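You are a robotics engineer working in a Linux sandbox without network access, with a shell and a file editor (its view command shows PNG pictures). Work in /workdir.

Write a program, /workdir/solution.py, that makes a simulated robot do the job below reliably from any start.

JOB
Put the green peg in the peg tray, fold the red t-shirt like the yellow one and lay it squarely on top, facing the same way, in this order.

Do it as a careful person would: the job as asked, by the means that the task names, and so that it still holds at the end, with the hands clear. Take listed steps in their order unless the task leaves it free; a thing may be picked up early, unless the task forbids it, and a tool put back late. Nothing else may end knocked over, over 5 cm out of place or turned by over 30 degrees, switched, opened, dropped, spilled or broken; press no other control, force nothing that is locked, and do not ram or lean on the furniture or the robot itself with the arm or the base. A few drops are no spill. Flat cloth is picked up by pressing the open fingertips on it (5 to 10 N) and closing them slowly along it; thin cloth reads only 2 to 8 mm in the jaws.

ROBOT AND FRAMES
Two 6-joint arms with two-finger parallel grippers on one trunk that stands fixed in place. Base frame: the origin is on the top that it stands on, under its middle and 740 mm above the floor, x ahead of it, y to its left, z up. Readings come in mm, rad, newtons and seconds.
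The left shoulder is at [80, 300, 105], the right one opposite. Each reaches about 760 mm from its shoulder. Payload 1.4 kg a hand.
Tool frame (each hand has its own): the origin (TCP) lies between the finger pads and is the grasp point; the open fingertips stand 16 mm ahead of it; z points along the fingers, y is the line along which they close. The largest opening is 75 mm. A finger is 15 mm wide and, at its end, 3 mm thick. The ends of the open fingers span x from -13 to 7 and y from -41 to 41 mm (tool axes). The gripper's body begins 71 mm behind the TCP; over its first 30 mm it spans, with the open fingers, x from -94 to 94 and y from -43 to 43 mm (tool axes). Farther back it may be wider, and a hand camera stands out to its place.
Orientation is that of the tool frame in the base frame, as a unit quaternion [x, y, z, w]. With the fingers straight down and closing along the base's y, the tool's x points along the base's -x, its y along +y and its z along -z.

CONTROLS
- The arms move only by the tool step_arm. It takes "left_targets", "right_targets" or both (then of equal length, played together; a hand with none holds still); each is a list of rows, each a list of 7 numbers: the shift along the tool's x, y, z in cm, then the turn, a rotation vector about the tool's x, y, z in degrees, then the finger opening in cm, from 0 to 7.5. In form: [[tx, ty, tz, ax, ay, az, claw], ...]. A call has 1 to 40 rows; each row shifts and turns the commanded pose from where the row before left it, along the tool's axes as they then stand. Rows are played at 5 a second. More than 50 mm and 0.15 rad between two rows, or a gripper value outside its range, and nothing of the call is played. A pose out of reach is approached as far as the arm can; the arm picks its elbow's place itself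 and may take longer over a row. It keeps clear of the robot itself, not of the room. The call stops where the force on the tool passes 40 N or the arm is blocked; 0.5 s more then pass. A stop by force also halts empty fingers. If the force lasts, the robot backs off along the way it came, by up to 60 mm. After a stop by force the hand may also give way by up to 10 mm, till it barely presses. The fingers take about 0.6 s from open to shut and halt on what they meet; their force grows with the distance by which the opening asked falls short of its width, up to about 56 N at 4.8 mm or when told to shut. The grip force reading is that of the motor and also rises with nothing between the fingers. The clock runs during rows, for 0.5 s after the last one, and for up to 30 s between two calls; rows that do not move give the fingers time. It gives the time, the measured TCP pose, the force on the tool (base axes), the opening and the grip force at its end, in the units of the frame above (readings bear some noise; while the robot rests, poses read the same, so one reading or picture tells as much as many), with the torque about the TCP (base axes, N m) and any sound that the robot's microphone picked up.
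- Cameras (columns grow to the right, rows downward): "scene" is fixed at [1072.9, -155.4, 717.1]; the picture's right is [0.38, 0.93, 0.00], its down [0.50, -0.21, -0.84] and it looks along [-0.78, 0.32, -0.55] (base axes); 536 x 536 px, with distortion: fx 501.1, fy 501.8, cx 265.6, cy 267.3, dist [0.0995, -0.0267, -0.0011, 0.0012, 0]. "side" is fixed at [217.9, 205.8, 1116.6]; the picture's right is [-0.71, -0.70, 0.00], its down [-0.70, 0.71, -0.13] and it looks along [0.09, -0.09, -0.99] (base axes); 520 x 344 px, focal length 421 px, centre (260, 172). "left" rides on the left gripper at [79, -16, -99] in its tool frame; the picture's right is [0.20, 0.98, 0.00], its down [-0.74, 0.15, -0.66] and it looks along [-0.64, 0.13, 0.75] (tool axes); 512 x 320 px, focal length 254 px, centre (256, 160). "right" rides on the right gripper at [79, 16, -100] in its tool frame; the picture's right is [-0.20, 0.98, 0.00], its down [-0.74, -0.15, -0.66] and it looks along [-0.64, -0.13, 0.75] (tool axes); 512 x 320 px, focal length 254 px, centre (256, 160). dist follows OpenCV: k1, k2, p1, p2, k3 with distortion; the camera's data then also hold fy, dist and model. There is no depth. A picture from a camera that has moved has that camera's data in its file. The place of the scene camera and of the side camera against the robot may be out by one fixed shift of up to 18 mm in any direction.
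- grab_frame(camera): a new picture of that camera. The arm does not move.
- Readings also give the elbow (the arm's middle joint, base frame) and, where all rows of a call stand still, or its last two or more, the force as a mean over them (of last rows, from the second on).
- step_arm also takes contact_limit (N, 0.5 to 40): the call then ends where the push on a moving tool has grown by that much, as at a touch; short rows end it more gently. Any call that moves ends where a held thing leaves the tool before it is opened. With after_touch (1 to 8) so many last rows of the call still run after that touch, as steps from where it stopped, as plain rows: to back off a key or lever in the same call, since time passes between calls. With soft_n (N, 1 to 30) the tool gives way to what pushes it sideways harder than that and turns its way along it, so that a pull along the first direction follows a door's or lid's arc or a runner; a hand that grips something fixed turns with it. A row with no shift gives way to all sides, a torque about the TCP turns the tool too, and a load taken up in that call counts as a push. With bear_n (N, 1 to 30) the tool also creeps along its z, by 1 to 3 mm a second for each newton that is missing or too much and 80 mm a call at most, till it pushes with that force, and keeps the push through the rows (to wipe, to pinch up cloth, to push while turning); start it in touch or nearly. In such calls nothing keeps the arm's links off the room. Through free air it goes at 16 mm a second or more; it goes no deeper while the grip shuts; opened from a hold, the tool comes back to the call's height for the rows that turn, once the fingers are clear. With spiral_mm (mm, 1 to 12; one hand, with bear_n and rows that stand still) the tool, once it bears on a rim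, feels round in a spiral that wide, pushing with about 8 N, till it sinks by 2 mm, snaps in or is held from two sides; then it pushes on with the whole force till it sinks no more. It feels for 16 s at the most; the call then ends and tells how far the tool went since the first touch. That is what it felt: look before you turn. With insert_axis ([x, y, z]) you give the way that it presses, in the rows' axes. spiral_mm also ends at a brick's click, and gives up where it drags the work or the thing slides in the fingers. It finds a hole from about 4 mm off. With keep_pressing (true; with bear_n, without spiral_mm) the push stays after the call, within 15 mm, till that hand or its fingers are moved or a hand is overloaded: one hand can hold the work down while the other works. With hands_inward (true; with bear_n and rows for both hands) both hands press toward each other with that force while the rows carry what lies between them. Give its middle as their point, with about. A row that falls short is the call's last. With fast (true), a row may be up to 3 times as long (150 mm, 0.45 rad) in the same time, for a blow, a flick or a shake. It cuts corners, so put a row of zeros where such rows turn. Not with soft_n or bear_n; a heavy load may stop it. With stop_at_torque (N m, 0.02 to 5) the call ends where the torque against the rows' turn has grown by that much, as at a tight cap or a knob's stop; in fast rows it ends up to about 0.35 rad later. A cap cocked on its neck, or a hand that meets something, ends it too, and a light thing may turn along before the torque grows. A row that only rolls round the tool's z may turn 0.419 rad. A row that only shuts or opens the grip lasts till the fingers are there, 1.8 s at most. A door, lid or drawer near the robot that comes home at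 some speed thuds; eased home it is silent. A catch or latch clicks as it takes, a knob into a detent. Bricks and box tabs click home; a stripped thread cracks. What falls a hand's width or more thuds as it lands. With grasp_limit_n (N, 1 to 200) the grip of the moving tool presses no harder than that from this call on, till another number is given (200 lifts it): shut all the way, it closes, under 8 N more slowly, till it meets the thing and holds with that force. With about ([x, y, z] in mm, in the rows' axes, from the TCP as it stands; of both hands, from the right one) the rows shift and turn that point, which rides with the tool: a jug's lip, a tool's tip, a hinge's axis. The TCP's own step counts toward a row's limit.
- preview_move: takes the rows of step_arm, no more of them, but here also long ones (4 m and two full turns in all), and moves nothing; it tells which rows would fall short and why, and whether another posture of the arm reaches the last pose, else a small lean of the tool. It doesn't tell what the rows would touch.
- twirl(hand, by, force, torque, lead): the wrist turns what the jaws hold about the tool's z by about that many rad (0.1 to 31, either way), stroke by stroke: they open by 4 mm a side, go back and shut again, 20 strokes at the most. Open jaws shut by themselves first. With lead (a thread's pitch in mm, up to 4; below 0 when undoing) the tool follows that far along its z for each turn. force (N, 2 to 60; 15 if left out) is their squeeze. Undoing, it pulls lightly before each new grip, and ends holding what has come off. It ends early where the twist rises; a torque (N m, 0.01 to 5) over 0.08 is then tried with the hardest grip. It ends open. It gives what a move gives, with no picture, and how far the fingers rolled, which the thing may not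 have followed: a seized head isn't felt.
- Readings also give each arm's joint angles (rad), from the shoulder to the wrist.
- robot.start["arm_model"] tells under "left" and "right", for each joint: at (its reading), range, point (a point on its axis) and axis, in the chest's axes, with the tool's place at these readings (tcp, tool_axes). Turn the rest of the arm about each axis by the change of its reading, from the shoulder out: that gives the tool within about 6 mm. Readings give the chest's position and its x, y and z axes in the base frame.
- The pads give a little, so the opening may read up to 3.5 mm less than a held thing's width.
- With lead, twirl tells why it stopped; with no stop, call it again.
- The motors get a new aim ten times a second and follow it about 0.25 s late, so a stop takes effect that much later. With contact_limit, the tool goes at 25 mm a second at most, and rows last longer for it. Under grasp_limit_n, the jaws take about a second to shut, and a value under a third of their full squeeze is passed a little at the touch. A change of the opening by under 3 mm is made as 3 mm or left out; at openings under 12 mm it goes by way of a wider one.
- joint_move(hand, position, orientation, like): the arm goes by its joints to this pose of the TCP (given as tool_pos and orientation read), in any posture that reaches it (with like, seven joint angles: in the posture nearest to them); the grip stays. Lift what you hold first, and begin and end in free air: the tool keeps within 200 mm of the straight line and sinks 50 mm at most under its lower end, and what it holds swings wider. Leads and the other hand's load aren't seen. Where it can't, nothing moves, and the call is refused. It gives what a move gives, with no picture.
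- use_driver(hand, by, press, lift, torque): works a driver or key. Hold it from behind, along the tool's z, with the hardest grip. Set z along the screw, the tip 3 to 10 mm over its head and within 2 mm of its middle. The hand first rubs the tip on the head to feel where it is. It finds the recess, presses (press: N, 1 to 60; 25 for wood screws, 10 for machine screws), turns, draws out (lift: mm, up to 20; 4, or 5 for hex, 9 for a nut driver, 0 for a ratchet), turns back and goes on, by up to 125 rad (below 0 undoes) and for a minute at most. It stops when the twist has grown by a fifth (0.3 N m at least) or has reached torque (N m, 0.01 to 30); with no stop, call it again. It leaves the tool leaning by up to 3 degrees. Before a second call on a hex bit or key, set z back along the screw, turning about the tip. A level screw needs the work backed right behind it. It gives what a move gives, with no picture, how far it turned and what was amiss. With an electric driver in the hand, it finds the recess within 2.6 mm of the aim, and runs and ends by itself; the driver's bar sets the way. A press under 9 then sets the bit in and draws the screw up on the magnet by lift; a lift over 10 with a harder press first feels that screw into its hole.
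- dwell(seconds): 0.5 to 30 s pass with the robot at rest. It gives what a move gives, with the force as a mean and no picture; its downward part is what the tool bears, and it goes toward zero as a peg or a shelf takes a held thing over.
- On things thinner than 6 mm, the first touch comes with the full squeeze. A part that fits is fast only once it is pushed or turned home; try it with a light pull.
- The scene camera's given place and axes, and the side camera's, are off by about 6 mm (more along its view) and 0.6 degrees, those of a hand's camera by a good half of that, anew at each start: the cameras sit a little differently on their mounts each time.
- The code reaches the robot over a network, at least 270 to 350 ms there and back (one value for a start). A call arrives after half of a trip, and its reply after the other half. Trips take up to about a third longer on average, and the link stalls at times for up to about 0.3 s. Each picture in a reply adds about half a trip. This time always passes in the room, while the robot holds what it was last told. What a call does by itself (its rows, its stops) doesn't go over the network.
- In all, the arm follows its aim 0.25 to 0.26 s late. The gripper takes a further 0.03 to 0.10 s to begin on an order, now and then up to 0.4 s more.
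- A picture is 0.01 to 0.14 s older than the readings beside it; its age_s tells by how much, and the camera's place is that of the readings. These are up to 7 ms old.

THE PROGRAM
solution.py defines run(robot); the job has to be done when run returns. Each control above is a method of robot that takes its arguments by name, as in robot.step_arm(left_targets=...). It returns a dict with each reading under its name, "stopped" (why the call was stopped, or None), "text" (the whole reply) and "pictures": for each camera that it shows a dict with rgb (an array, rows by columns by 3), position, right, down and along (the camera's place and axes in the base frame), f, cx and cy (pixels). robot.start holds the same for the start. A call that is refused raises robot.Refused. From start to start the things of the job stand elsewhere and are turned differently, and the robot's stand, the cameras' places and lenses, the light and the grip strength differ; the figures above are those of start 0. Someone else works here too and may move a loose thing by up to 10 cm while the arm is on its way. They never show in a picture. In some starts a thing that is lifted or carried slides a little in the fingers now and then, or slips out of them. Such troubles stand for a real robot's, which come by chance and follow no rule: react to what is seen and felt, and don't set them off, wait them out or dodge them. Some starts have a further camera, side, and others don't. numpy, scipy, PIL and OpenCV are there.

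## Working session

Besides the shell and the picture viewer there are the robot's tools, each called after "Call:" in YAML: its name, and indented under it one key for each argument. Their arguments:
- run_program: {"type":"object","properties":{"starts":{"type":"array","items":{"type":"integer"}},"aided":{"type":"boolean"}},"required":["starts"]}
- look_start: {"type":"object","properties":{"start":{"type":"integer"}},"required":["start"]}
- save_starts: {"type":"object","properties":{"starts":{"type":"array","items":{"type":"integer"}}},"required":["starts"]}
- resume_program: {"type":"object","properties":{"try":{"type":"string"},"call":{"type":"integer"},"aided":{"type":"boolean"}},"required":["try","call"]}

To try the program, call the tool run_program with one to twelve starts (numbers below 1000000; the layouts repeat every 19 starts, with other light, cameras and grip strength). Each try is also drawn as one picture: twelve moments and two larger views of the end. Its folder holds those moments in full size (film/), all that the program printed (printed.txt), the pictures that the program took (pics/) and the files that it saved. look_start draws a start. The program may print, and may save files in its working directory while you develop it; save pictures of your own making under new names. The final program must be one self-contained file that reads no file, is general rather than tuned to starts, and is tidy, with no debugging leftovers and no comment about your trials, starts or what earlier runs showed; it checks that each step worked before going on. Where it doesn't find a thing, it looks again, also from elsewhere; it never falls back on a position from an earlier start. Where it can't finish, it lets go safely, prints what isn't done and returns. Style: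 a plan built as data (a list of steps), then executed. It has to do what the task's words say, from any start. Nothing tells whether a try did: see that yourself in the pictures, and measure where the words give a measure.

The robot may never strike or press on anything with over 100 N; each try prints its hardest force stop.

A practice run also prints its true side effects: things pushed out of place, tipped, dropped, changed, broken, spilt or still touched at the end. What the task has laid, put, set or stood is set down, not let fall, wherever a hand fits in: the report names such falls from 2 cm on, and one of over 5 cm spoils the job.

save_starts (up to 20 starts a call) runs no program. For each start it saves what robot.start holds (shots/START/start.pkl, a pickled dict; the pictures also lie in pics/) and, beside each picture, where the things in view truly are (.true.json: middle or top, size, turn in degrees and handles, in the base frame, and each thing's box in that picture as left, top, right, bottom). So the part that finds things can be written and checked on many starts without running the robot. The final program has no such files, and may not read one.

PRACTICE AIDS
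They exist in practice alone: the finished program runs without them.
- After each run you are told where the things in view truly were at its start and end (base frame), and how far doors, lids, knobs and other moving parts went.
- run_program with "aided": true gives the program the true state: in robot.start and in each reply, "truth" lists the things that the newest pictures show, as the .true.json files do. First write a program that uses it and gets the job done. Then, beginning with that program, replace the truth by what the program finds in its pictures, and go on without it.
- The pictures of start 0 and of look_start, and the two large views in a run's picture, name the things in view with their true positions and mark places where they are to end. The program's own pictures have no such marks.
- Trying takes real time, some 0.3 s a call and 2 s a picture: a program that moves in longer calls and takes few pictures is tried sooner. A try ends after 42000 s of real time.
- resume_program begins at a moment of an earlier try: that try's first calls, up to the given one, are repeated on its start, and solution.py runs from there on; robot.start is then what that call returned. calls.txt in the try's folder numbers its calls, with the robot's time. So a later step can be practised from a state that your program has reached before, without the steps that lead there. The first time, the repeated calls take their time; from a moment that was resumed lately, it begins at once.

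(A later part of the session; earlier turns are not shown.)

```bash
cd /workdir; cat src/3_see.py src/4_work.py
```

```text
# ------------------------------------------------------------------------------------ vision

CELL, GRID_CORNER, GRID_SHAPE = 2.0, at(-230, -500), (390, 620)

# Colours as (least hue, greatest hue, least saturation), measured against the bare table.
HUES = {"red": (-35, 25, 0.27), "brown": (22, 62, 0.17), "yellow": (58, 100, 0.21), "green": (100, 178, 0.13),
        "blue": (190, 280, 0.17)}
TRAY_COLOURS = ("brown", "blue", "green")
COLLAR, NECKLINE = 57.0, 40.0

# A rectangular thing: the middle of its top, the bearing of its length, and (length, width).
Box = namedtuple("Box", "centre angle size")


def cell_of(point):
    return np.round((point - GRID_CORNER)[..., :2] / CELL).astype(int)


def place_of(cells):
    return GRID_CORNER + CELL * np.asarray(cells, float) @ np.eye(2, 3)


GRID = place_of(np.dstack(np.indices(GRID_SHAPE)[::-1]))


def window(field, point, half):
    """The part of a map that lies within half cells of point; zero beyond the map."""
    column, row = cell_of(point)
    return cv2.warpAffine(field, np.float32([[1, 0, half - column], [0, 1, half - row]]), (2 * half + 1,) * 2)


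class View:
    """A picture, with what is needed to lay it out as a map of the table."""

    def __init__(self, camera, picture, arms, white=np.array([0.06, 0.16, 5.0]), shift=0.0):
        self.picture = picture
        self.position = TO_TABLE @ picture["position"] + shift
        self.axes = TO_TABLE @ np.column_stack([picture[name] for name in ("right", "down", "along")])
        logs = np.log(cv2.GaussianBlur(np.float32(picture["rgb"]), (0, 0), 0.7) + 4)
        self.tones = np.dstack([logs[..., 0] - logs[..., 1], logs[..., 1] - logs[..., 2], logs.mean(2)])
        self.clear = self.unhidden(camera, arms)
        self.white = self.table_tone(white)

    def pixels(self, points):
        x, y, depth = np.moveaxis((points - self.position) @ self.axes, -1, 0)
        x, y = x / np.maximum(depth, 1), y / np.maximum(depth, 1)
        if "dist" in self.picture:
            k1, k2, p1, p2, k3 = self.picture["dist"]
            square = np.minimum(x * x + y * y, 1.5)
            gain = 1 + square * (k1 + square * (k2 + square * k3))
            x, y = (x * gain + 2 * p1 * x * y + p2 * (square + 2 * x * x),
                    y * gain + 2 * p2 * x * y + p1 * (square + 2 * y * y))
        focal = self.picture["f"]
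        pixels = np.stack([self.picture["cx"] + focal * x, self.picture["cy"] + self.picture.get("fy", focal) * y], -1)
        return np.where(depth[..., None] > 1, np.clip(pixels - 0.5, -5000, 5000), -5000).astype(np.float32)

    def unhidden(self, camera, arms):
        """Which pixels the robot itself does not cover."""
        clear = np.ones(self.tones.shape[:2], np.uint8)
        balls = [(height * POLE, 45 if height < 40 else 16) for height in range(20, 900, 20)]
        for hand, joints in arms.posture().items():
            tip, axes = arms.pose(hand)
            if hand == camera:
                gap = arms.opening(hand) / 2
                solids = [[(x, side * y, z) for z, xs, ys in ((3, (-13, 13), (gap - 3, gap + 7)),
                                                              (-40, (-20, 22), (gap - 3, gap + 22)),
                                                              (-75, (-20, 22), (gap - 3, gap + 27)))
                           for x in xs for y in ys] for side in (-1, 1)]
                solids.append([(x, y, z) for x in (-60, 14) for y in (-52, 52) for z in (-70, -95)])
                for solid in solids:
                    cv2.fillConvexPoly(clear, cv2.convexHull(np.int32(self.pixels(tip + solid @ axes.T))), 0)
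            else:
                balls += list(zip(chain(hand, joints)[2][0], RADII))
                balls += [(tip + axes @ at(0, side * arms.opening(hand) / 2, -20), 20) for side in (-1, 1)]
            balls += [(FOOT[hand] + height * UP, 55) for height in (30, 100, 170)]
        rows, columns = np.indices(clear.shape)[:, 1::3, 1::3]
        rays = np.dstack([columns - self.picture["cx"], rows - self.picture["cy"], np.full(rows.shape, self.picture["f"])])
        rays = rays @ self.axes.T / np.linalg.norm(rays, axis=2, keepdims=True)
        centres, radii = (np.array(column) for column in zip(*balls))
        tangents = np.sqrt(np.maximum(1, ((centres - self.position) ** 2).sum(1) - (radii + 12) ** 2))
        free = np.uint8((rays @ (centres - self.position).T < tangents).all(2))
        return clear * cv2.resize(free, clear.shape[::-1], interpolation=cv2.INTER_NEAREST)

    def sample(self, height):
        """The tones on the level plane at height, and where they are known."""
        pixels = self.pixels(GRID + height * UP)
        return cv2.remap(self.tones, pixels, None, cv2.INTER_LINEAR), cv2.remap(self.clear, pixels, None, cv2.INTER_NEAREST)

    def table_tone(self, usual):
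        """The tone of the bare table, or the usual one where too little of it shows."""
        tones, known = self.sample(0)
        pale = tones[(known > 0) & (np.abs(tones[..., 0]) < 0.25) & (np.abs(tones[..., 1] - 0.12) < 0.32)
                     & (np.abs(GRID[..., 1] + 80) < 250)]
        return np.median(pale[pale[:, 2] >= np.median(pale[:, 2])], 0) if len(pale) > 400 else usual

    def map(self, colours, height):
        """Evidence for the colours on the plane at height: 1 where seen, -1 where not, 0 where unknown."""
        tones, known = self.sample(height)
        a, b, _ = np.moveaxis(tones - self.white, -1, 0)
        hue, saturation = (np.degrees(np.arctan2(b, a)) + 60) % 360 - 60, np.hypot(a, b)
        strength = np.max([saturation / least * ((hue > low) & (hue < high))
                           for low, high, least in map(HUES.get, colours)], 0)
        return np.float32(np.clip(4 * (strength - 1), -1, 1) * known)

    def collar(self, near, up, reach):
        """The middle of the collar's round seams near a point, and how clearly they show (0 to 1)."""
        angles, steps = np.linspace(-1.3, 1.3, 60), np.arange(-reach, reach + 1, CELL)
        arc = np.outer(-np.cos(angles), up) + np.outer(np.sin(angles), left_of(up))
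        centres = (near + steps[:, None, None] * up + steps[:, None] * left_of(up)).reshape(-1, 3)
        distance = length(near - self.position)
        light = cv2.GaussianBlur(self.tones[..., 2], (0, 0), 0.7 * self.picture["f"] / distance)
        red = np.float32(self.clear * (self.tones[..., 0] - self.white[0] > HUES["red"][2]))

        def ring(image, radius):
            values = cv2.remap(image, self.pixels(centres[:, None] + radius * arc), None, cv2.INTER_LINEAR)
            return ndimage.uniform_filter1d(values, 5, axis=1)

        def seam(radius):
            flanks = np.array([[ring(light, radius + give + side) - ring(light, radius + give) for give in (-2, 0, 2)]
                               for side in (-5, 5)])
            darker = (flanks.min(0) - 0.3 * np.ptp(flanks, axis=0)).max(0)
            return (np.clip(darker / 0.05, -0.3, 1) * ring(red, radius + 6)).mean(1)

        scores = 0.6 * seam(COLLAR) + 0.4 * seam(NECKLINE) if distance < 500 else seam(COLLAR)
        scores = ndimage.gaussian_filter(scores.reshape(len(steps), -1), 0.7).ravel()
        best = (scores - 0.1 * ((centres - near) ** 2).sum(1) / reach ** 2).argmax()
        return centres[best], float(scores[best])

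    def front_edge(self):
        """How far inward the table's front edge lies: where the bare top ends."""
        tones, known = self.sample(0)
        a, b, light = np.moveaxis(tones - self.white, -1, 0)
        bare = known * np.where((np.hypot(a, b) < 0.1) & (light > -0.45), 1.0, -1.0)
        rise = np.cumsum(bare[:, np.abs(GRID[0, :, 0] - 300) < 450].sum(1))
        sharpness = rise[20:] - 2 * rise[10:-10] + rise[:-20]
        return GRID[10 + sharpness[:GRID_SHAPE[0] // 3].argmax(), 0, 1] + CELL / 2


def agreement(field, pattern):
    """How well pattern agrees with field (-1 to 1), for each shift from the middle of field."""
    pattern = np.float32(pattern)
    overlap = cv2.matchTemplate(np.abs(field), np.abs(pattern), cv2.TM_CCORR)
    return cv2.matchTemplate(field, pattern, cv2.TM_CCORR) / (overlap + 0.05 * np.abs(pattern).sum() + 1e-6)


def peak(scores, slack):
    """The shift with the best score, and that score; shifts beyond slack count for less."""
    shifts = CELL * (np.dstack(np.indices(scores.shape)[::-1]) - len(scores) // 2)
    best = np.unravel_index((scores - 0.02 * (shifts ** 2).sum(2) / slack ** 2).argmax(), scores.shape)
    return at(*shifts[best]), float(scores[best])


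def fit_shape(field, corners, centre, angles, reach, slack=60.0, margin=12.0):
    """Where near centre, and at which of the angles, a polygon best matches a map; and how well."""
    half = int((np.linalg.norm(corners, axis=1).max() + margin) / CELL) + 2
    part, best = window(field, centre, half + int(reach / CELL)), None
    for angle in angles:
        inside = np.zeros((2 * half + 1,) * 2, np.uint8)
        cv2.fillPoly(inside, [np.int32(16 * (corners @ turned(angle)[:2, :2].T / CELL + half))], 1, shift=4)
        within = inside * np.where(ndimage.distance_transform_edt(inside) * CELL <= margin, 1.0, 0.15)
        around = (inside - 1.0) * (ndimage.distance_transform_edt(1 - inside) * CELL <= margin)
        shift, score = peak((agreement(part, within) + agreement(part, around)) / 2, slack)
        if best is None or score > best[2]:
            best = (place_of(cell_of(centre)) + shift + centre[2] * UP, angle, score)
    return best


def corners_of(size):
    return np.array([[1, 1], [-1, 1], [-1, -1], [1, -1]]) * np.divide(size, 2)


def blobs(field, least_area):
    """The outlines of the patches in a map, largest first; hidden cells count as the nearest known ones."""
    gap, nearest = ndimage.distance_transform_edt(field == 0, return_indices=True)
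    mask = np.uint8((field[tuple(nearest)] > 0) & (gap < 25))
    mask = cv2.morphologyEx(cv2.morphologyEx(mask, cv2.MORPH_CLOSE, np.ones((3, 3))), cv2.MORPH_OPEN, np.ones((3, 3)))
    contours = sorted(cv2.findContours(mask, cv2.RETR_EXTERNAL, cv2.CHAIN_APPROX_NONE)[0], key=cv2.contourArea, reverse=True)
    return [evenly(place_of(contour[:, 0])) for contour in contours if cv2.contourArea(contour) * CELL ** 2 >= least_area]


def evenly(outline):
    """The closed outline, smoothed, with one point to a millimetre; it runs clockwise."""
    outline = ndimage.uniform_filter1d(outline, 3, axis=0, mode="wrap")
    arcs = np.concatenate([[0], np.cumsum(np.linalg.norm(outline - np.roll(outline, -1, 0), axis=1))])
    return np.column_stack([np.interp(np.arange(arcs[-1]), arcs[:-1], column, period=arcs[-1]) for column in outline.T])


def stretch(outline, point, start, end):
    """The part of an outline from start to end millimetres on from point, which count clockwise."""
    nearest = np.linalg.norm(outline - point, axis=1).argmin()
    return outline[(nearest + np.arange(start, end, np.sign(end - start))) % len(outline)]


def line_through(points):
    """A point on the line that most of the points lie on, and its direction from the first to the last."""
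    dx, dy, x, y = cv2.fitLine(np.float32(points[:, :2]), cv2.DIST_L1, 0, 0.01, 0.01).ravel()
    return at(x, y), at(dx, dy) * np.sign(at(dx, dy) @ (points[-1] - points[0]) or 1)


def crossing(outline, point, direction):
    """Where the line from point in a direction last leaves an outline."""
    aside = np.abs((outline - point) @ left_of(direction))
    return point + direction * ((outline[aside < aside.min() + 3] - point) @ direction).max()


def box_round(outline, height=0.0):
    centre, size, degrees = cv2.minAreaRect(np.float32(outline[:, :2]))
    angle = math.radians(degrees) + (math.pi / 2 if size[1] > size[0] else 0)
    return Box(at(*centre, height), wrapped(angle, math.pi), (max(size), min(size)))


def farthest(outline, direction):
    """The end of an outline in a direction."""
    extent = outline @ unit(direction)
    ends = outline[extent > extent.max() - 3]
    return ends[np.linalg.norm(ends - outline[extent.argmax()], axis=1) < 25].mean(0)


def inward_at(outline, point, radius=45):
    """The direction from a point on an outline into the shape."""
    near = stretch(outline, point, -radius, radius)
    return unit(6 * left_of(unit(near[0] - near[-1])) + near.mean(0) - point)


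# ------------------------------------------------------------------------- looking and taking

HOVER, PRESS = 42.0, 5.0
LOOKOUTS = (-0.6, -1.4, -2.0)

# Where the fingers go down: their middle, the line along which they close, their opening, the step to a fuller hold,
# the least thickness that counts as one, how far the hand moves while they close, so that one finger can stay where
# it is, the way they should point, and the tool axes found for it.
Pinch = namedtuple("Pinch", "point closing opening deeper least sweep pointing axes",
                   defaults=(0, np.zeros(3), 1.8, np.zeros(3), -UP, None))

# A place for each hand, with the turn since the pinch and the way the fingers point.  With a hinge, the hand may
# only swing about that line of the cloth.
Station = namedtuple("Station", "places turn pointing hinge", defaults=(0.0, -UP, None))


def attitude(closing, pointing):
    tilt = np.cross(-UP, unit(pointing))
    upright = np.column_stack([left_of(closing), closing, -UP])
    return Rotation.from_rotvec(unit(tilt) * math.asin(min(1.0, length(tilt)))).as_matrix() @ upright


def goal_at(station, hand, pinch, miss):
    turn = turned(station.turn)
    wishes = list(zip(np.eye(3), attitude(turn @ pinch.closing, station.pointing).T, (1, 1, 1.5)))
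    if station.hinge is not None:
        wishes.append((station.hinge @ pinch.axes, turn @ station.hinge, 3))
    return Goal(station.places[hand] + miss, wishes)


class Bench:
    """The robot at its table: looks at it, and takes hold of things where the hand cameras see them.

    The overview is the picture of a fixed camera.  A hand's miss is what has to be added to a place in the overview
    for that hand to get there.
    """

    def __init__(self, robot):
        self.robot, self.arms = robot, Arms(robot)
        self.whites = {camera: View(camera, picture, self.arms).white
                       for camera, picture in robot.start["pictures"].items()}
        self.fixed = [camera for camera in ("side", "scene") if camera in self.whites]
        self.offset, self.views, self.edge = np.zeros(3), [], None
        self.misses = {hand: np.zeros(3) for hand in HANDS}
        self.pinches, self.deeper, self.posture, self.pending, self.taken = {}, {}, {}, [], None

    def grab(self, camera):
        picture = self.robot.grab_frame(camera=camera)["pictures"][camera]
        view = View(camera, picture, self.arms, self.whites[camera], self.offset * (camera == self.fixed[0]))
        self.whites[camera] = view.white
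        return view

    def look(self, all_round=False):
        """Take a new overview with the arms out of the way; all round, other pictures fill in what it does not show."""
        arms, others = self.arms, []
        arms.park()
        for angle in LOOKOUTS if all_round else ():
            goal = gripping(FOOT["left"] + 270 * toward(angle) + 220 * UP, left_of(toward(angle)))
            arms.travel(solve_afresh("left", goal, arms.boxes)[0], 0)
            others.append(self.grab("left"))
        arms.park()
        self.views = [self.grab(camera) for camera in self.fixed[:1 + all_round]] + others
        self.edge = self.views[0].front_edge()

    def map(self, colours, height, views=None):
        """The map from the first of the views that sees each cell; without views, of what lies on the table."""
        field = np.zeros(GRID_SHAPE, np.float32)
        for view in views or self.views:
            field = np.where(field == 0, view.map(colours, height), field)
        return np.where(GRID[..., 1] < self.edge - (35 if views else 0), np.float32(0 if views else -1), field)

    def find_box(self, colours, height, sizes):
        """The patch of these colours whose length and width lie within sizes."""
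        for views in [self.views] + [[view] for view in self.views[1:]]:
            field = self.map(colours, height, views) * (GRID[..., 1] > self.edge)
            for outline in blobs(field, 0.5 * sizes[0][0] * sizes[1][0]):
                box = box_round(outline, height)
                if all(low <= side <= high for side, (low, high) in zip(box.size, sizes)):
                    angles = box.angle + np.radians(np.arange(-6, 7, 1.5))
                    return Box(*fit_shape(field, corners_of(box.size), box.centre, angles, 10)[:2], box.size)
        raise Unseen("nothing %s of the right size is in view" % colours[0])

    def find_again(self, view, colours, box, slack=25.0):
        """The box as a hand camera sees it from close by."""
        centre, angle, score = fit_shape(self.map(colours, box.centre[2], [view]), corners_of(box.size), box.centre,
                                         box.angle + np.radians(np.arange(-12, 13, 2)), 50, slack)
        if score < 0.5:
            raise Setback("the %s thing is not where it was" % colours[0])
        return Box(centre, angle, box.size)

    def cloth(self, height=3.0):
        outlines = blobs(self.map(["red"], height), 8000)
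        if not outlines:
            raise Unseen("the red t-shirt is not in view")
        return outlines[0]

    def displacement(self, seen, colour, height, point, known):
        """How far from its place in the overview a hand camera's map shows the colour around point."""
        half, reach, known = 70, 22, CELL * np.round(known * FLAT / CELL)
        spread = cv2.getGaussianKernel(2 * half + 1, 50 / CELL)
        shift, score = peak(agreement(window(self.map([colour], height, self.views[:1]), point, half + reach),
                                      window(seen, point + known, half) * (spread @ spread.T)), 18.0)
        if score < 0.6:
            raise Setback("the %s t-shirt is not where it was" % colour)
        return known - shift

    def miss(self, hand, view, point, height):
        """The hand's miss at a point on the cloth.  A slanted view counts for little along its line of sight."""
        known, ray = self.misses[hand] * FLAT, point - view.position
        change = self.displacement(self.map(["red"], height, [view]), "red", height, point, known) - known
        doubt = 1 / (1 + (1.3 * ray[2] / length(ray * FLAT)) ** 4)
        return known + change - doubt * (change @ unit(ray * FLAT)) * unit(ray * FLAT)

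    def stance(self, pinches, route=()):
        """The posture for the pinches, and the pinches with the hands the way round that also suits the route."""
        arms, options, best = self.arms, [], None
        for hand, pinch in pinches.items():
            goals = [gripping(pinch.point, side * pinch.closing, pinch.pointing) for side in (1, -1)]
            options.append([(hand, goal, solve_afresh(hand, goal, arms.boxes)[0][hand]) for goal in goals])
        stations = [station for leg in route for station in leg.postures][1::2]
        for choice in itertools.product(*options):
            goals = {hand: goal for hand, goal, _ in choice}
            posture = arms.through({hand: joints for hand, _, joints in choice}, [goals])[0][0]
            (posture,), cost = arms.through(posture, [goals])
            chosen = {hand: pinch._replace(closing=goals[hand].wishes[0][1], axes=pose_of(hand, posture[hand])[1])
                      for hand, pinch in pinches.items()}
            cost = 3 * cost + 0.1 * sum(joints[5] ** 2 for joints in posture.values())
            if stations and (best is None or cost < best[0]):
                cost += 2 * arms.through(posture, [{hand: goal_at(one, hand, pinch, 0) for hand, pinch in chosen.items()}
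                                                   for one in stations])[1]
            if best is None or cost < best[0]:
                best = cost, posture, chosen
        return best[1:]

    def line_up(self, posture, height, aside=None):
        """Hover over the pinches, or aside from them, and find each hand's miss there.  Returns the hands' views."""
        arms, opening = self.arms, max(pinch.opening for pinch in self.pinches.values())
        arms.travel(arms.shifted(posture, {hand: self.misses[hand] + HOVER * UP + (aside or {}).get(hand, 0)
                                           for hand in posture}), opening)
        views = {hand: self.grab(hand) for hand in posture}
        self.misses.update({hand: self.miss(hand, view, self.pinches[hand].point, height) for hand, view in views.items()})
        return views

    def settle(self, posture, opening):
        """Bring the fingertips to just over the posture, correcting for where the joints come to rest."""
        arms = self.arms
        for height in (30, 20):
            arms.move([Leg([arms.shifted(posture, height * UP)], opening, 12)], learn=True)
            if all(length((arms.pose(hand)[0] - pose_of(hand, joints)[0]) * FLAT) < 3 for hand, joints in posture.items()):
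                break

    def touch(self, posture, opening, force):
        """Set the fingertips down on the posture's places, bearing with force."""
        arms = self.arms
        arms.travel(arms.shifted(posture, 45 * UP), opening)
        arms.move([Leg([arms.shifted(posture, 20 * UP)], None, 13), Leg([posture], None, 7),
                   Leg([pressing(posture, force)], None, 9)])

    def pinch(self, posture):
        """Press the open fingertips on the cloth and close them along it.  A slight hold is undone and taken deeper."""
        arms, opening = self.arms, max(pinch.opening for pinch in self.pinches.values())
        self.deeper = {hand: np.zeros(3) for hand in posture}
        for goes_left in (2, 1, 0):
            spot = arms.shifted(posture, {hand: self.misses[hand] + self.deeper[hand] for hand in posture})
            closed = arms.shifted(spot, {hand: pinch.sweep for hand, pinch in self.pinches.items()})
            self.settle(spot, opening)
            arms.move([Leg([arms.shifted(spot, 8 * UP)], opening, 14), Leg([spot], opening, 9),
                       Leg([pressing(spot, PRESS)], opening, 16), Leg([pressing(arms.shifted(closed, -5 * UP), PRESS)], 0, rows=4)])
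            slight = [hand for hand, pinch in self.pinches.items() if arms.opening(hand) < pinch.least]
            if not slight or not goes_left:
                break
            arms.move([Leg([pressing(spot, PRESS)], opening, rows=4), Leg([arms.shifted(spot, 18 * UP)], opening, 16)])
            self.deeper.update({hand: self.deeper[hand] + self.pinches[hand].deeper for hand in slight})
        if min(map(arms.opening, self.pinches)) < HOLDING:
            raise Setback("the fingers caught no cloth")
        self.posture, self.taken = closed, arms.shifted(closed, 15 * UP)
        self.pending = [Leg([arms.shifted(closed, 10 * UP)], 0)]

    def take(self, pinches, route, height=3.0):
        """Pinch the cloth so that it can be led along the route."""
        posture, self.pinches = self.stance(pinches, route)
        self.line_up(posture, height)
        self.pinch(posture)

    def lead(self, route):
        """Take the hands along the route's stations."""
        legs, self.pending = self.pending, []
        for leg in route:
            stations = [{hand: goal_at(station, hand, pinch, self.misses[hand] + turned(station.turn) @ self.deeper[hand])
                         for hand, pinch in self.pinches.items()} for station in leg.postures]
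            legs.append(leg._replace(postures=self.arms.through(self.posture, stations)[0]))
            self.posture = legs[-1].postures[-1]
        self.arms.move(legs, most=WATCHED_ROWS)
        if route[-1].opening == 0 and min(map(self.arms.opening, self.pinches)) < HOLDING:
            raise Setback("the cloth slipped from the fingers")

    def release(self, last, opening, brush=np.zeros(3)):
        """Open the fingers at the last station, moving along brush, and lift them away."""
        middle, self.taken = sum(last.places.values()) / len(last.places), None

        def moved(shift, apart=0):
            return [last._replace(places={hand: place + shift + unit(place - middle) * max(0, apart - length(place - middle))
                                          for hand, place in last.places.items()})]

        try:
            self.lead([Leg(moved(0.4 * brush + UP), opening, rows=2), Leg(moved(brush + 14 * UP), opening, 25),
                       Leg(moved(1.2 * brush + 45 * UP) + moved(1.3 * brush + 100 * UP, 120), opening)])
        except Setback:
            self.let_go()

    def let_go(self):
        """Open the hands and lift them clear.  What they hold up in the air is first set down where it was taken."""
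        arms, taken, self.taken = self.arms, self.taken, None
        tips = [arms.pose(hand)[0] for hand in taken or () if arms.opening(hand) > HOLDING]
        if any(tip[2] > 50 or tip[1] < self.edge + 30 for tip in tips):
            with contextlib.suppress(Setback):
                arms.travel(taken, None)
        posture = arms.posture()
        arms.move([Leg([arms.shifted(posture, 2 * UP)], 40, rows=3), Leg([arms.raised(posture)], 40, 30)],
                  learn=True, grasp_limit_n=200)
```

```bash
cd /workdir; cat src/dbg.py src/mk.sh dev/r21.py dev/r19.py dev/fake2.py dev/rep.py dev/ed.py
```

```text
# ======================= development only =======================
import builtins, time, traceback, pickle
np.set_printoptions(precision=1, suppress=True, linewidth=200)
def log(*a):
    with open('log.txt', 'a') as f: builtins.print(*a, file=f)
PEGS=[(252,-82),(206,-194),(263,-172),(315,-24),(235,-58),(181,-95),(191,-144),(225,153),(117,15),(317,-69),(196,-209),(171,18),(165,81),(273,-64),(156,-32),(247,-120),(233,-151),(59,-107),(191,6)]
DBG = dict(tag='', t0=time.time(), truth={}, n=0)
def layout(robot):
    if 'truth' not in robot.start: return 0
    p = [t for t in robot.start['truth'] if t['name'] == 'green peg'][0]['centre']
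    return int(np.argmin([math.hypot(p[0] - a, p[1] - b) for a, b in PEGS]))
def wrap(cls, name, after=None, before=None):
    inner = getattr(cls, name)
    def outer(self, *a, **k):
        if before: before(self, *a, **k)
        r = None
        try:
            r = inner(self, *a, **k); return r
        finally:
            if after: after(self, r, *a, **k)
    setattr(cls, name, outer)
def after_play(s, r, paths, **k):
    r = s.reading; DBG['n'] += 1
    extra = [l[:200] for l in r['text'].split('\n') if l and not l.startswith(('left_', 'right_', 'chest', 'clock', 'left joints', 'right joints'))]
    log(f"[{r['clock']:.1f}s real {time.time()-DBG['t0']:.0f}] {DBG['tag']} rows {len(next(iter(paths.values())))}", (r['stopped'] or '')[:150], extra or '')
def after_move(s, r, legs, **k):
    for h, q in legs[-1].postures[-1].items():
        p, R = s.pose(h); p1, R1 = pose_of(h, q)
        log('    ', h, 'at', p, 'err', p - p1, 'jerr', np.degrees(joints_for(h, p, R) - q), 'tilt', round(math.degrees(math.acos(min(1, -R[2, 2])))), 'open', s.opening(h), 'F', np.array(s.reading[h + '_wrist_force']))
wrap(Arms, 'play', after_play); wrap(Arms, 'move', after_move)
def tt(p): return (TO_TABLE @ p).round().astype(int).tolist()
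def grab(self, camera):
    shift = self.offset * (camera == self.fixed[0])
    r = self.robot.grab_frame(camera=camera); DBG['n'] += 1
    for t in r.get('truth', []):
        if 'centre' in t: DBG['truth'][t['name']] = t
    t = DBG['truth'].get('red t-shirt')
    if t and camera == self.fixed[0]:
        log('   truth', [tt(p) for p in t['own_corners']], 'neck', tt(t['neck']), 'open', t['lies_open'], 'top', t['top_z'])
    with open('snaps.txt', 'a') as f: builtins.print(repr((DBG['tag'], (camera,), DBG['truth'])), file=f)
    with open('states.pkl', 'ab') as f: pickle.dump((DBG['tag'], camera, DBG['n'], {k: v for k, v in self.arms.reading.items() if k != 'pictures'}, shift, self.whites, self.edge), f)
    view = View(camera, r['pictures'][camera], self.arms, self.whites[camera], shift); self.whites[camera] = view.white
    return view
Bench.grab = grab
wrap(Bench, 'miss', lambda s, r, hand, view, point, *a: log('   miss', hand, point, '->', r))
wrap(Bench, 'find_box', lambda s, r, c, *a: log('   box', c, r))
wrap(Bench, 'find_again', lambda s, r, v, c, box, *a: log('   again', c, r and (r.centre - box.centre, round(math.degrees(r.angle - box.angle)))))
wrap(Bench, 'look', lambda s, r, *a: s.grab('scene') if DBG['tag'] in DBG.get('scene', ()) else None)
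wrap(Bench, 'pinch', lambda s, r, *a: log('   pinched', [s.arms.opening(h) for h in s.pinches], 'deeper', [round(length(d)) for d in s.deeper.values()]), lambda s, *a: log('   pinch', {h: (p.point, round(math.degrees(bearing(p.closing)))) for h, p in s.pinches.items()}, 'misses', s.misses))
wrap(Job, 'find_pile', lambda s, r: s.pile and log('   pile', s.pile.centre, round(math.degrees(s.pile.angle)), 'true', [(tt(DBG['truth'][n]['centre']), DBG['truth'][n]['yaw'] + 45) for n in ('folded yellow t-shirt', 'folded blue t-shirt') if n in DBG['truth']]))
wrap(View, 'collar', lambda s, r, near, *a: log('   collar', near, '->', r))
wrap(Job, 'lie', lambda s, r: r and log('   lie', round(r.length), round(math.degrees(bearing(r.up))), r.neck))
wrap(Job, 'misses_at_pile', lambda s, r, *a: log('   there', r))
def before_release(s, *a):
    if DBG['tag'] == 'lay_on_pile':
        F = turned(s.pile.angle - math.pi / 2)
        log('   RELEASE', {h: ((s.arms.pose(h)[0] - s.misses[h] - s.pile.centre * FLAT) @ F).round().tolist() for h in HANDS}, [s.arms.opening(h) for h in HANDS])
wrap(Bench, 'release', None, before_release)
def logged(step):
    def guard(f, what):
        def inner(job):
            DBG['tag'] = step.act.__name__
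            if what == 'act': log('==', DBG['tag'], 'call', DBG['n'])
            try: r = f(job)
            except Setback as e: log('   SETBACK', what, e); raise
            except Exception: log('   SETBACK', traceback.format_exc()); raise
            if what == 'done': log('   done?', DBG['tag'], r)
            return r
        return inner
    return guard(step.act, 'act'), guard(step.done, 'done')
_new = {step.act: logged(step) for step in PLAN}
PLAN = [Step(s.words, *_new[s.act], s.needs and _new[s.needs][0]) for s in PLAN]
DBG['tag'] = 'put_peg'
def after_through(s, r, posture, stations, idle=None):
    if idle is not None: return
    for q, st in zip(r[0], stations):
        for h in q:
            e = length(pose_of(h, q[h])[0] - st[h].tip)
            if e > 2: log('   SHORT', DBG['tag'], h, st[h].tip, round(e))
    ws = [(q['left'], st['left'].wishes[3]) for q, st in zip(r[0], stations) if 'left' in st and len(st['left'].wishes) > 3]
    if ws: log('   hinge off/tilt', [(round(math.degrees(math.acos(min(1, pose_of('left', q)[1] @ w[0] @ w[1])))), round(math.degrees(math.acos(-pose_of('left', q)[1][2, 2])))) for q, w in ws])
def after_stance(s, r, pinches, *a):
    for h, q in r[0].items():
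        R = pose_of(h, q)[1]; tilt = math.degrees(math.acos(min(1, -R[2, 2]))); off = math.degrees(math.acos(min(1, R[:, 1] @ r[1][h].closing))); slant = math.degrees(math.asin(R[2, 1]))
        if tilt > 30 or off > 10 or abs(slant) > 2: log('   STANCE', DBG['tag'], h, pinches[h].point, 'tilt', round(tilt), 'off', round(off), 'slant', round(slant, 1))
wrap(Arms, 'through', after_through); wrap(Bench, 'stance', after_stance)
#!/bin/sh
cd /workdir; cat src/[0-9]_*.py "$@" > solution.py
def run(robot):
    n = layout(robot); job = Job(robot)
    DBG['scene']=('lay_on_pile','return_pile')
    def slabs(s, r, *a):
        T = {t['name']: t for t in robot.grab_frame(camera='side')['truth'] if 'centre' in t}
        with open('snaps.txt', 'a') as f: builtins.print(repr(('slab', ('side',), {})), file=f)
        with open('states.pkl', 'ab') as f: pickle.dump(('slab', 'side', DBG['n'], {k: v for k, v in s.arms.reading.items() if k != 'pictures'}, s.offset, s.whites, s.edge), f)
        DBG['n'] += 1; DBG['truth'].update(T)
        log('   SLAB', [(n[7:-8], tt(T[n]['centre']), T[n]['yaw'] + 45) for n in ('folded yellow t-shirt', 'folded blue t-shirt') if n in T])
    if 'truth' in robot.start and hasattr(robot, 'twirl'):
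        wrap(Job, 'draw_pile', slabs); wrap(Job, 'push_pile', slabs)
        wrap(Bench, 'touch', None, lambda s, posture, *a: log('   touch', {h: pose_of(h, q)[0] for h, q in posture.items()}))
    log('VARIANT',n,VAR,job.fixed); execute(job)
def slabs(job, what):
    for cam in ('side', 'scene'):
        r = job.robot.grab_frame(camera=cam)
        T = {t['name']: t for t in r['truth'] if 'centre' in t}
        if 'folded yellow t-shirt' in T and 'folded blue t-shirt' in T: break
    p, R = job.arms.pose('left')
    log('SLAB', what, [(n[7:-8], tt(T[n]['centre']), T[n]['yaw'] + 45) for n in ('folded yellow t-shirt', 'folded blue t-shirt') if n in T], 'tip', p, 'line', round(math.degrees(bearing(R[:, 1])) % 180), 'tilt', round(math.degrees(math.acos(-R[2, 2]))), 'F', np.array(job.arms.reading['left_wrist_force']))
def run(robot):
    n = layout(robot); job = Job(robot); job.look()
    try: job.peg_in_tray()
    except Setback: job.look(True); job.peg_in_tray()
    outline = job.cloth(14); c = outline.mean(0); arms = job.arms
    spot = farthest(outline, at(1, -0.2)); spot = spot + 30 * unit(c - spot)
    pin = {'left': Pinch(spot + UP, ALONG, 55)}
    route = [Leg([Station({'left': spot + 60 * UP}), Station({'left': at(200, -250, 120)}), Station({'left': at(60, -260, 80)}), Station({'left': at(20, -260, 30)})], 0)]
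    job.take(pin, route, 14); job.lead(route); job.release(route[0].postures[-1], 50)
    variants = [dict(lean=0.18, gap=5, force=8), dict(lean=0.0, gap=5, force=12), dict(lean=0.18, gap=1, force=12), dict(lean=0.32, gap=3, force=16)]
    state = dict(on=False, k=0)
    def watch(s, r, legs, **k):
        if state['on'] and len(legs) == 1:
            state['k'] += 1
            if state['k'] % 2: slabs(job, 'pushing')
    wrap(Arms, 'move', watch)
    home = job.home
    for k in range(4):
        VAR.update(variants[(k + n) % 4]); log('CYCLE', (k + n) % 4, variants[(k + n) % 4])
        try:
            job.look(); slabs(job, 'before')
            try: job.find_pile()
            except Setback: job.look(True); job.find_pile()
            job.draw_pile(at(412, job.edge + 160)); job.look(); slabs(job, 'fetched'); job.find_pile()
            state.update(on=True, k=0)
            job.push_pile((home.centre - job.pile.centre) * FLAT); state['on'] = False
            arms.park(); slabs(job, 'pushed')
        except Setback as e:
            log('SETBACK', e); state['on'] = False; job.let_go()
"""dry run: kinematic stand-in with drawn maps. python3 dev/fake2.py [-v] starts"""
import sys,pickle,json,glob,os,numpy as np,importlib.util,time,math,cv2
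from scipy.spatial.transform import Rotation as Rot
sys.path.insert(0,'/workdir/dev')
from col import truth
def loadsol():
    spec=importlib.util.spec_from_file_location('sol','/workdir/solution.py'); S=importlib.util.module_from_spec(spec); spec.loader.exec_module(S); return S
HALF=[(0,15),(60,-5),(148,35),(243,115),(190,198),(148,178),(148,413)]
def shirt(stage,job,f):
    if stage=='heap': return None
    e=job.edge
    def st(pts,o,deg):
        up=S.toward(math.radians(deg)); return [S.at(*o)-t*up+s*S.left_of(up) for s,t in pts]
    other=[(-s,t) for s,t in HALF[::-1]]
    d=f.d; b=f.b; deg=-15 if e>-350 else -8
    hb=S.at(b-15,e+335)+413*S.toward(math.radians(deg))-148*S.left_of(S.toward(math.radians(deg)))
    B=st([(225,140),(190,198),(148,178),(148,413)]+other[:-1],hb[:2]+S.at(0,min(305,-45-e)-312)[:2],deg)
    if stage=='open_heap': return [(65+d,-100),(370+d,-28),(372+d,-80),(345+d,-92),(470+d,-280),(300+d,-420),(150+d,-420),(80+d,-280),(0+d,-280)]
    if stage=='spread': return B
    if stage=='fold_in_half': return st([(0,15),(60,-5),(148,35),(190,20),(200,120),(148,178),(148,214),(-148,214),(-148,178),(-200,120),(-190,20),(-148,35),(-60,-5)],(300,job.middle[1]),0)
    return f.pile+S.corners_of((180,219))@S.turned(0.05)[:,:2].T
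THICK=dict(left=3 if '-thin' in sys.argv else 5,right=3 if '-thin2' in sys.argv else 5)
class Fake:
    class Refused(Exception): pass
    def __init__(s,n):
        s.start=pickle.load(open(f'/workdir/shots/{n}/start.pkl','rb')); s.T=truth(n)
        s.start['truth']=list(s.T.values()); s.r=dict(s.start); s.r['text']=''; s.warn={}
    def say(s,*a):
        key=(S.DBG['tag'],a[0],a[1])
        if key not in s.warn: s.warn[key]=1; S.log('WARN',S.DBG['tag'],*a)
    def step_arm(s,**k):
        r=dict(s.r); P={}
        for h in S.HANDS:
            if h+'_targets' in k:
                p=np.array(r[h+'_tool_pos']);R=Rot.from_quat(r[h+'_orientation']).as_matrix(); rows=k[h+'_targets']; assert 0<len(rows)<=40; P[h]=[]
                for row in rows:
                    m=3 if k.get('fast') else 1
                    assert np.linalg.norm(row[:3])<=5*m and np.radians(np.linalg.norm(row[3:6]))<=0.15*m and 0<=row[6]<=7.5,row
                    p=p+R@np.array(row[:3])*10; R=R@Rot.from_rotvec(np.radians(row[3:6])).as_matrix()
                    A=S.TO_TABLE@R; tip=S.TO_TABLE@p+A@S.TIP; q=S.joints_for(h,tip,A); P[h].append(q); t,_,b=S.chain(h,q); b=b[0]
                    if min((q-S.LOW).min(),(S.HIGH-q).min())<0.012 or S.length(t[0]-tip)>1: s.say('LIMIT',h,tip,np.degrees(q))
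                    c=(np.linalg.norm(np.cross(b,S.POLE),axis=1)-S.RADII).min()
                    if c<52: s.say('POLE',h,tip,round(c))
                    if S.length((tip-S.FOOT[h])[:2])<195 and tip[2]<200: s.say('OWN',h,tip)
                r[h+'_tool_pos']=p.tolist(); r[h+'_orientation']=Rot.from_matrix(R).as_quat().tolist(); r[h+'_opening']=max(16 if S.DBG['tag']=='put_peg' else THICK[h],row[6]*10)
        for h in S.HANDS:
            if h not in P:
                A=S.TO_TABLE@Rot.from_quat(r[h+'_orientation']).as_matrix(); P[h]=[S.joints_for(h,S.TO_TABLE@r[h+'_tool_pos']+A@S.TIP,A)]*len(rows)
        a,b=(S.chain(h,np.array(P[h]))[2] for h in S.HANDS); G=np.linalg.norm(a[:,:,None]-b[:,None],axis=3)-S.RADII[:,None]-S.RADII; c=G.min(); i=np.unravel_index(G.argmin(),G.shape)
        if c<24: s.say('CLOSE',S.DBG['n'],round(c),'row,ballL,ballR',[int(x) for x in i],'of',len(rows),[S.chain(h,P[h][i[0]])[0][0] for h in S.HANDS])
        r['clock']+=0.85+0.2*len(rows); s.r=r; return r
    def grab_frame(s,camera): return s.start
    def dwell(s,seconds): return s.r
def patch(f):
    def draw(pts):
        m=np.full(S.GRID_SHAPE,-1,np.float32); cv2.fillPoly(m,[S.cell_of(np.array([S.at(*p[:2]) for p in pts]))],1); return m
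    def rect(n):
        t=f.T[n]; return S.TO_TABLE@t['centre']+S.corners_of(t['size'][:2])@S.turned(math.radians(t['yaw']-45))[:,:2].T
    f.stage='heap'
    def mp(job,colours,height,views=None):
        c=colours[0]
        if c=='red':
            pts=shirt(f.stage,job,f)
            if pts is None:
                t=f.T['red t-shirt']; oc=np.array(t['own_corners']); A=S.unit((S.TO_TABLE@(oc[3]-oc[2]))*S.FLAT)
                pts=[S.TO_TABLE@t['centre']+a*A+b*S.left_of(A) for a,b in [(-154,35),(-90,-60),(-20,-110),(50,-50),(117,0),(112,30),(0,90),(-100,75)]]
        elif c=='yellow' and hasattr(f,'pile'): pts=f.pile+S.corners_of((176,216))@S.turned(0.05)[:,:2].T
        elif c=='green' and hasattr(f,'peg'): pts=f.peg
        else: pts=rect({'green':'green peg','brown':'peg tray','yellow':'folded yellow t-shirt'}[c])
        return np.where(S.GRID[...,1]<job.edge,np.float32(-1),draw(pts))
    S.Bench.map=mp
    def drawn(job,r,goal,*a): f.pile=goal*S.FLAT
    def pushed(job,r): f.pile=job.home.centre*S.FLAT
    def released(job,r,*a):
        f.stage=S.DBG['tag']
        if f.stage=='open_heap': f.d=np.clip(job.room()-280,200,230)-215; f.b=np.clip(job.room()-420,100,130)
    def pegged(job,r): f.peg=job.tray.centre+S.corners_of((100,16))@S.turned(job.tray.angle)[:,:2].T
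    S.wrap(S.Job,'draw_pile',drawn); S.wrap(S.Job,'push_pile',pushed); S.wrap(S.Bench,'release',released); S.wrap(S.Job,'take_peg',pegged)
    vm=S.View.map
    S.View.map=lambda v,c,h: draw(f.pile[:2]+S.corners_of((186,226))) if c==['yellow','blue'] else vm(v,c,h)
    S.View.collar=lambda v,near,up,reach:(near,0.5)
    S.View.front_edge=lambda v: -332. if (S.TO_TABLE@f.T['folded yellow t-shirt']['centre'])[1]>-190 else -382.
if __name__=='__main__':
    os.makedirs('/tmp/fk',exist_ok=True); os.chdir('/tmp/fk')
    for n in [int(a) for a in sys.argv[1:] if a.isdigit()]:
        for x in glob.glob('*'): os.remove(x)
        S=loadsol(); t=time.time(); f=Fake(n); patch(f); S.run(f); print('start',n,'cpu',round(time.time()-t,1),'clock',round(f.r['clock'],1))
        print(''.join(l[:200].rstrip()+'\n' for l in open('log.txt') if '-v' in sys.argv or not l.startswith(('     ','   truth','   box','   again','   miss','   pinch','[','==','VAR'))),end='')
"""rebuild the Views of a run: states(run,start) -> [(tag,cam,n,reading,picture,shift,whites,edge,truth)]"""
import sys,pickle,glob,numpy as np,cv2,math
sys.path.insert(0,'/workdir/dev')
from vt import S,R,paint
from show import snaps,load
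from mont import mont
def states(run,s):
    d=f'/workdir/runs/{run}_start{s}'; out=[]; f=open(d+'/states.pkl','rb')
    for tag,got,truth in snaps(d):
        try: t,cam,n,reading,shift,whites,edge=pickle.load(f)[:7]
        except EOFError: break
        out.append(dict(tag=t,cam=cam,n=n,reading=reading,pic=load(got[cam]),shift=shift,whites=whites,edge=edge,truth=truth,file=got[cam]))
    return out
def view(x,own=False): return S.View(x['cam'],x['pic'],S.Arms(R(x['reading'])),x['whites'][x['cam']],x['shift'])
def sub(f,a,b,n=1):
    f='/workdir/src/'+f if '/' not in f else f
    s=open(f).read(); assert a in s,(f,a); open(f,'w').write(s.replace(a,b) if n==0 else s.replace(a,b,n))
def block(f,start,end,new):
    """replace from start up to (not including) end"""
    f='/workdir/src/'+f if '/' not in f else f
    s=open(f).read(); i=s.index(start); j=s.index(end,i+1) if end else len(s); open(f,'w').write(s[:i]+new+s[j:])
```

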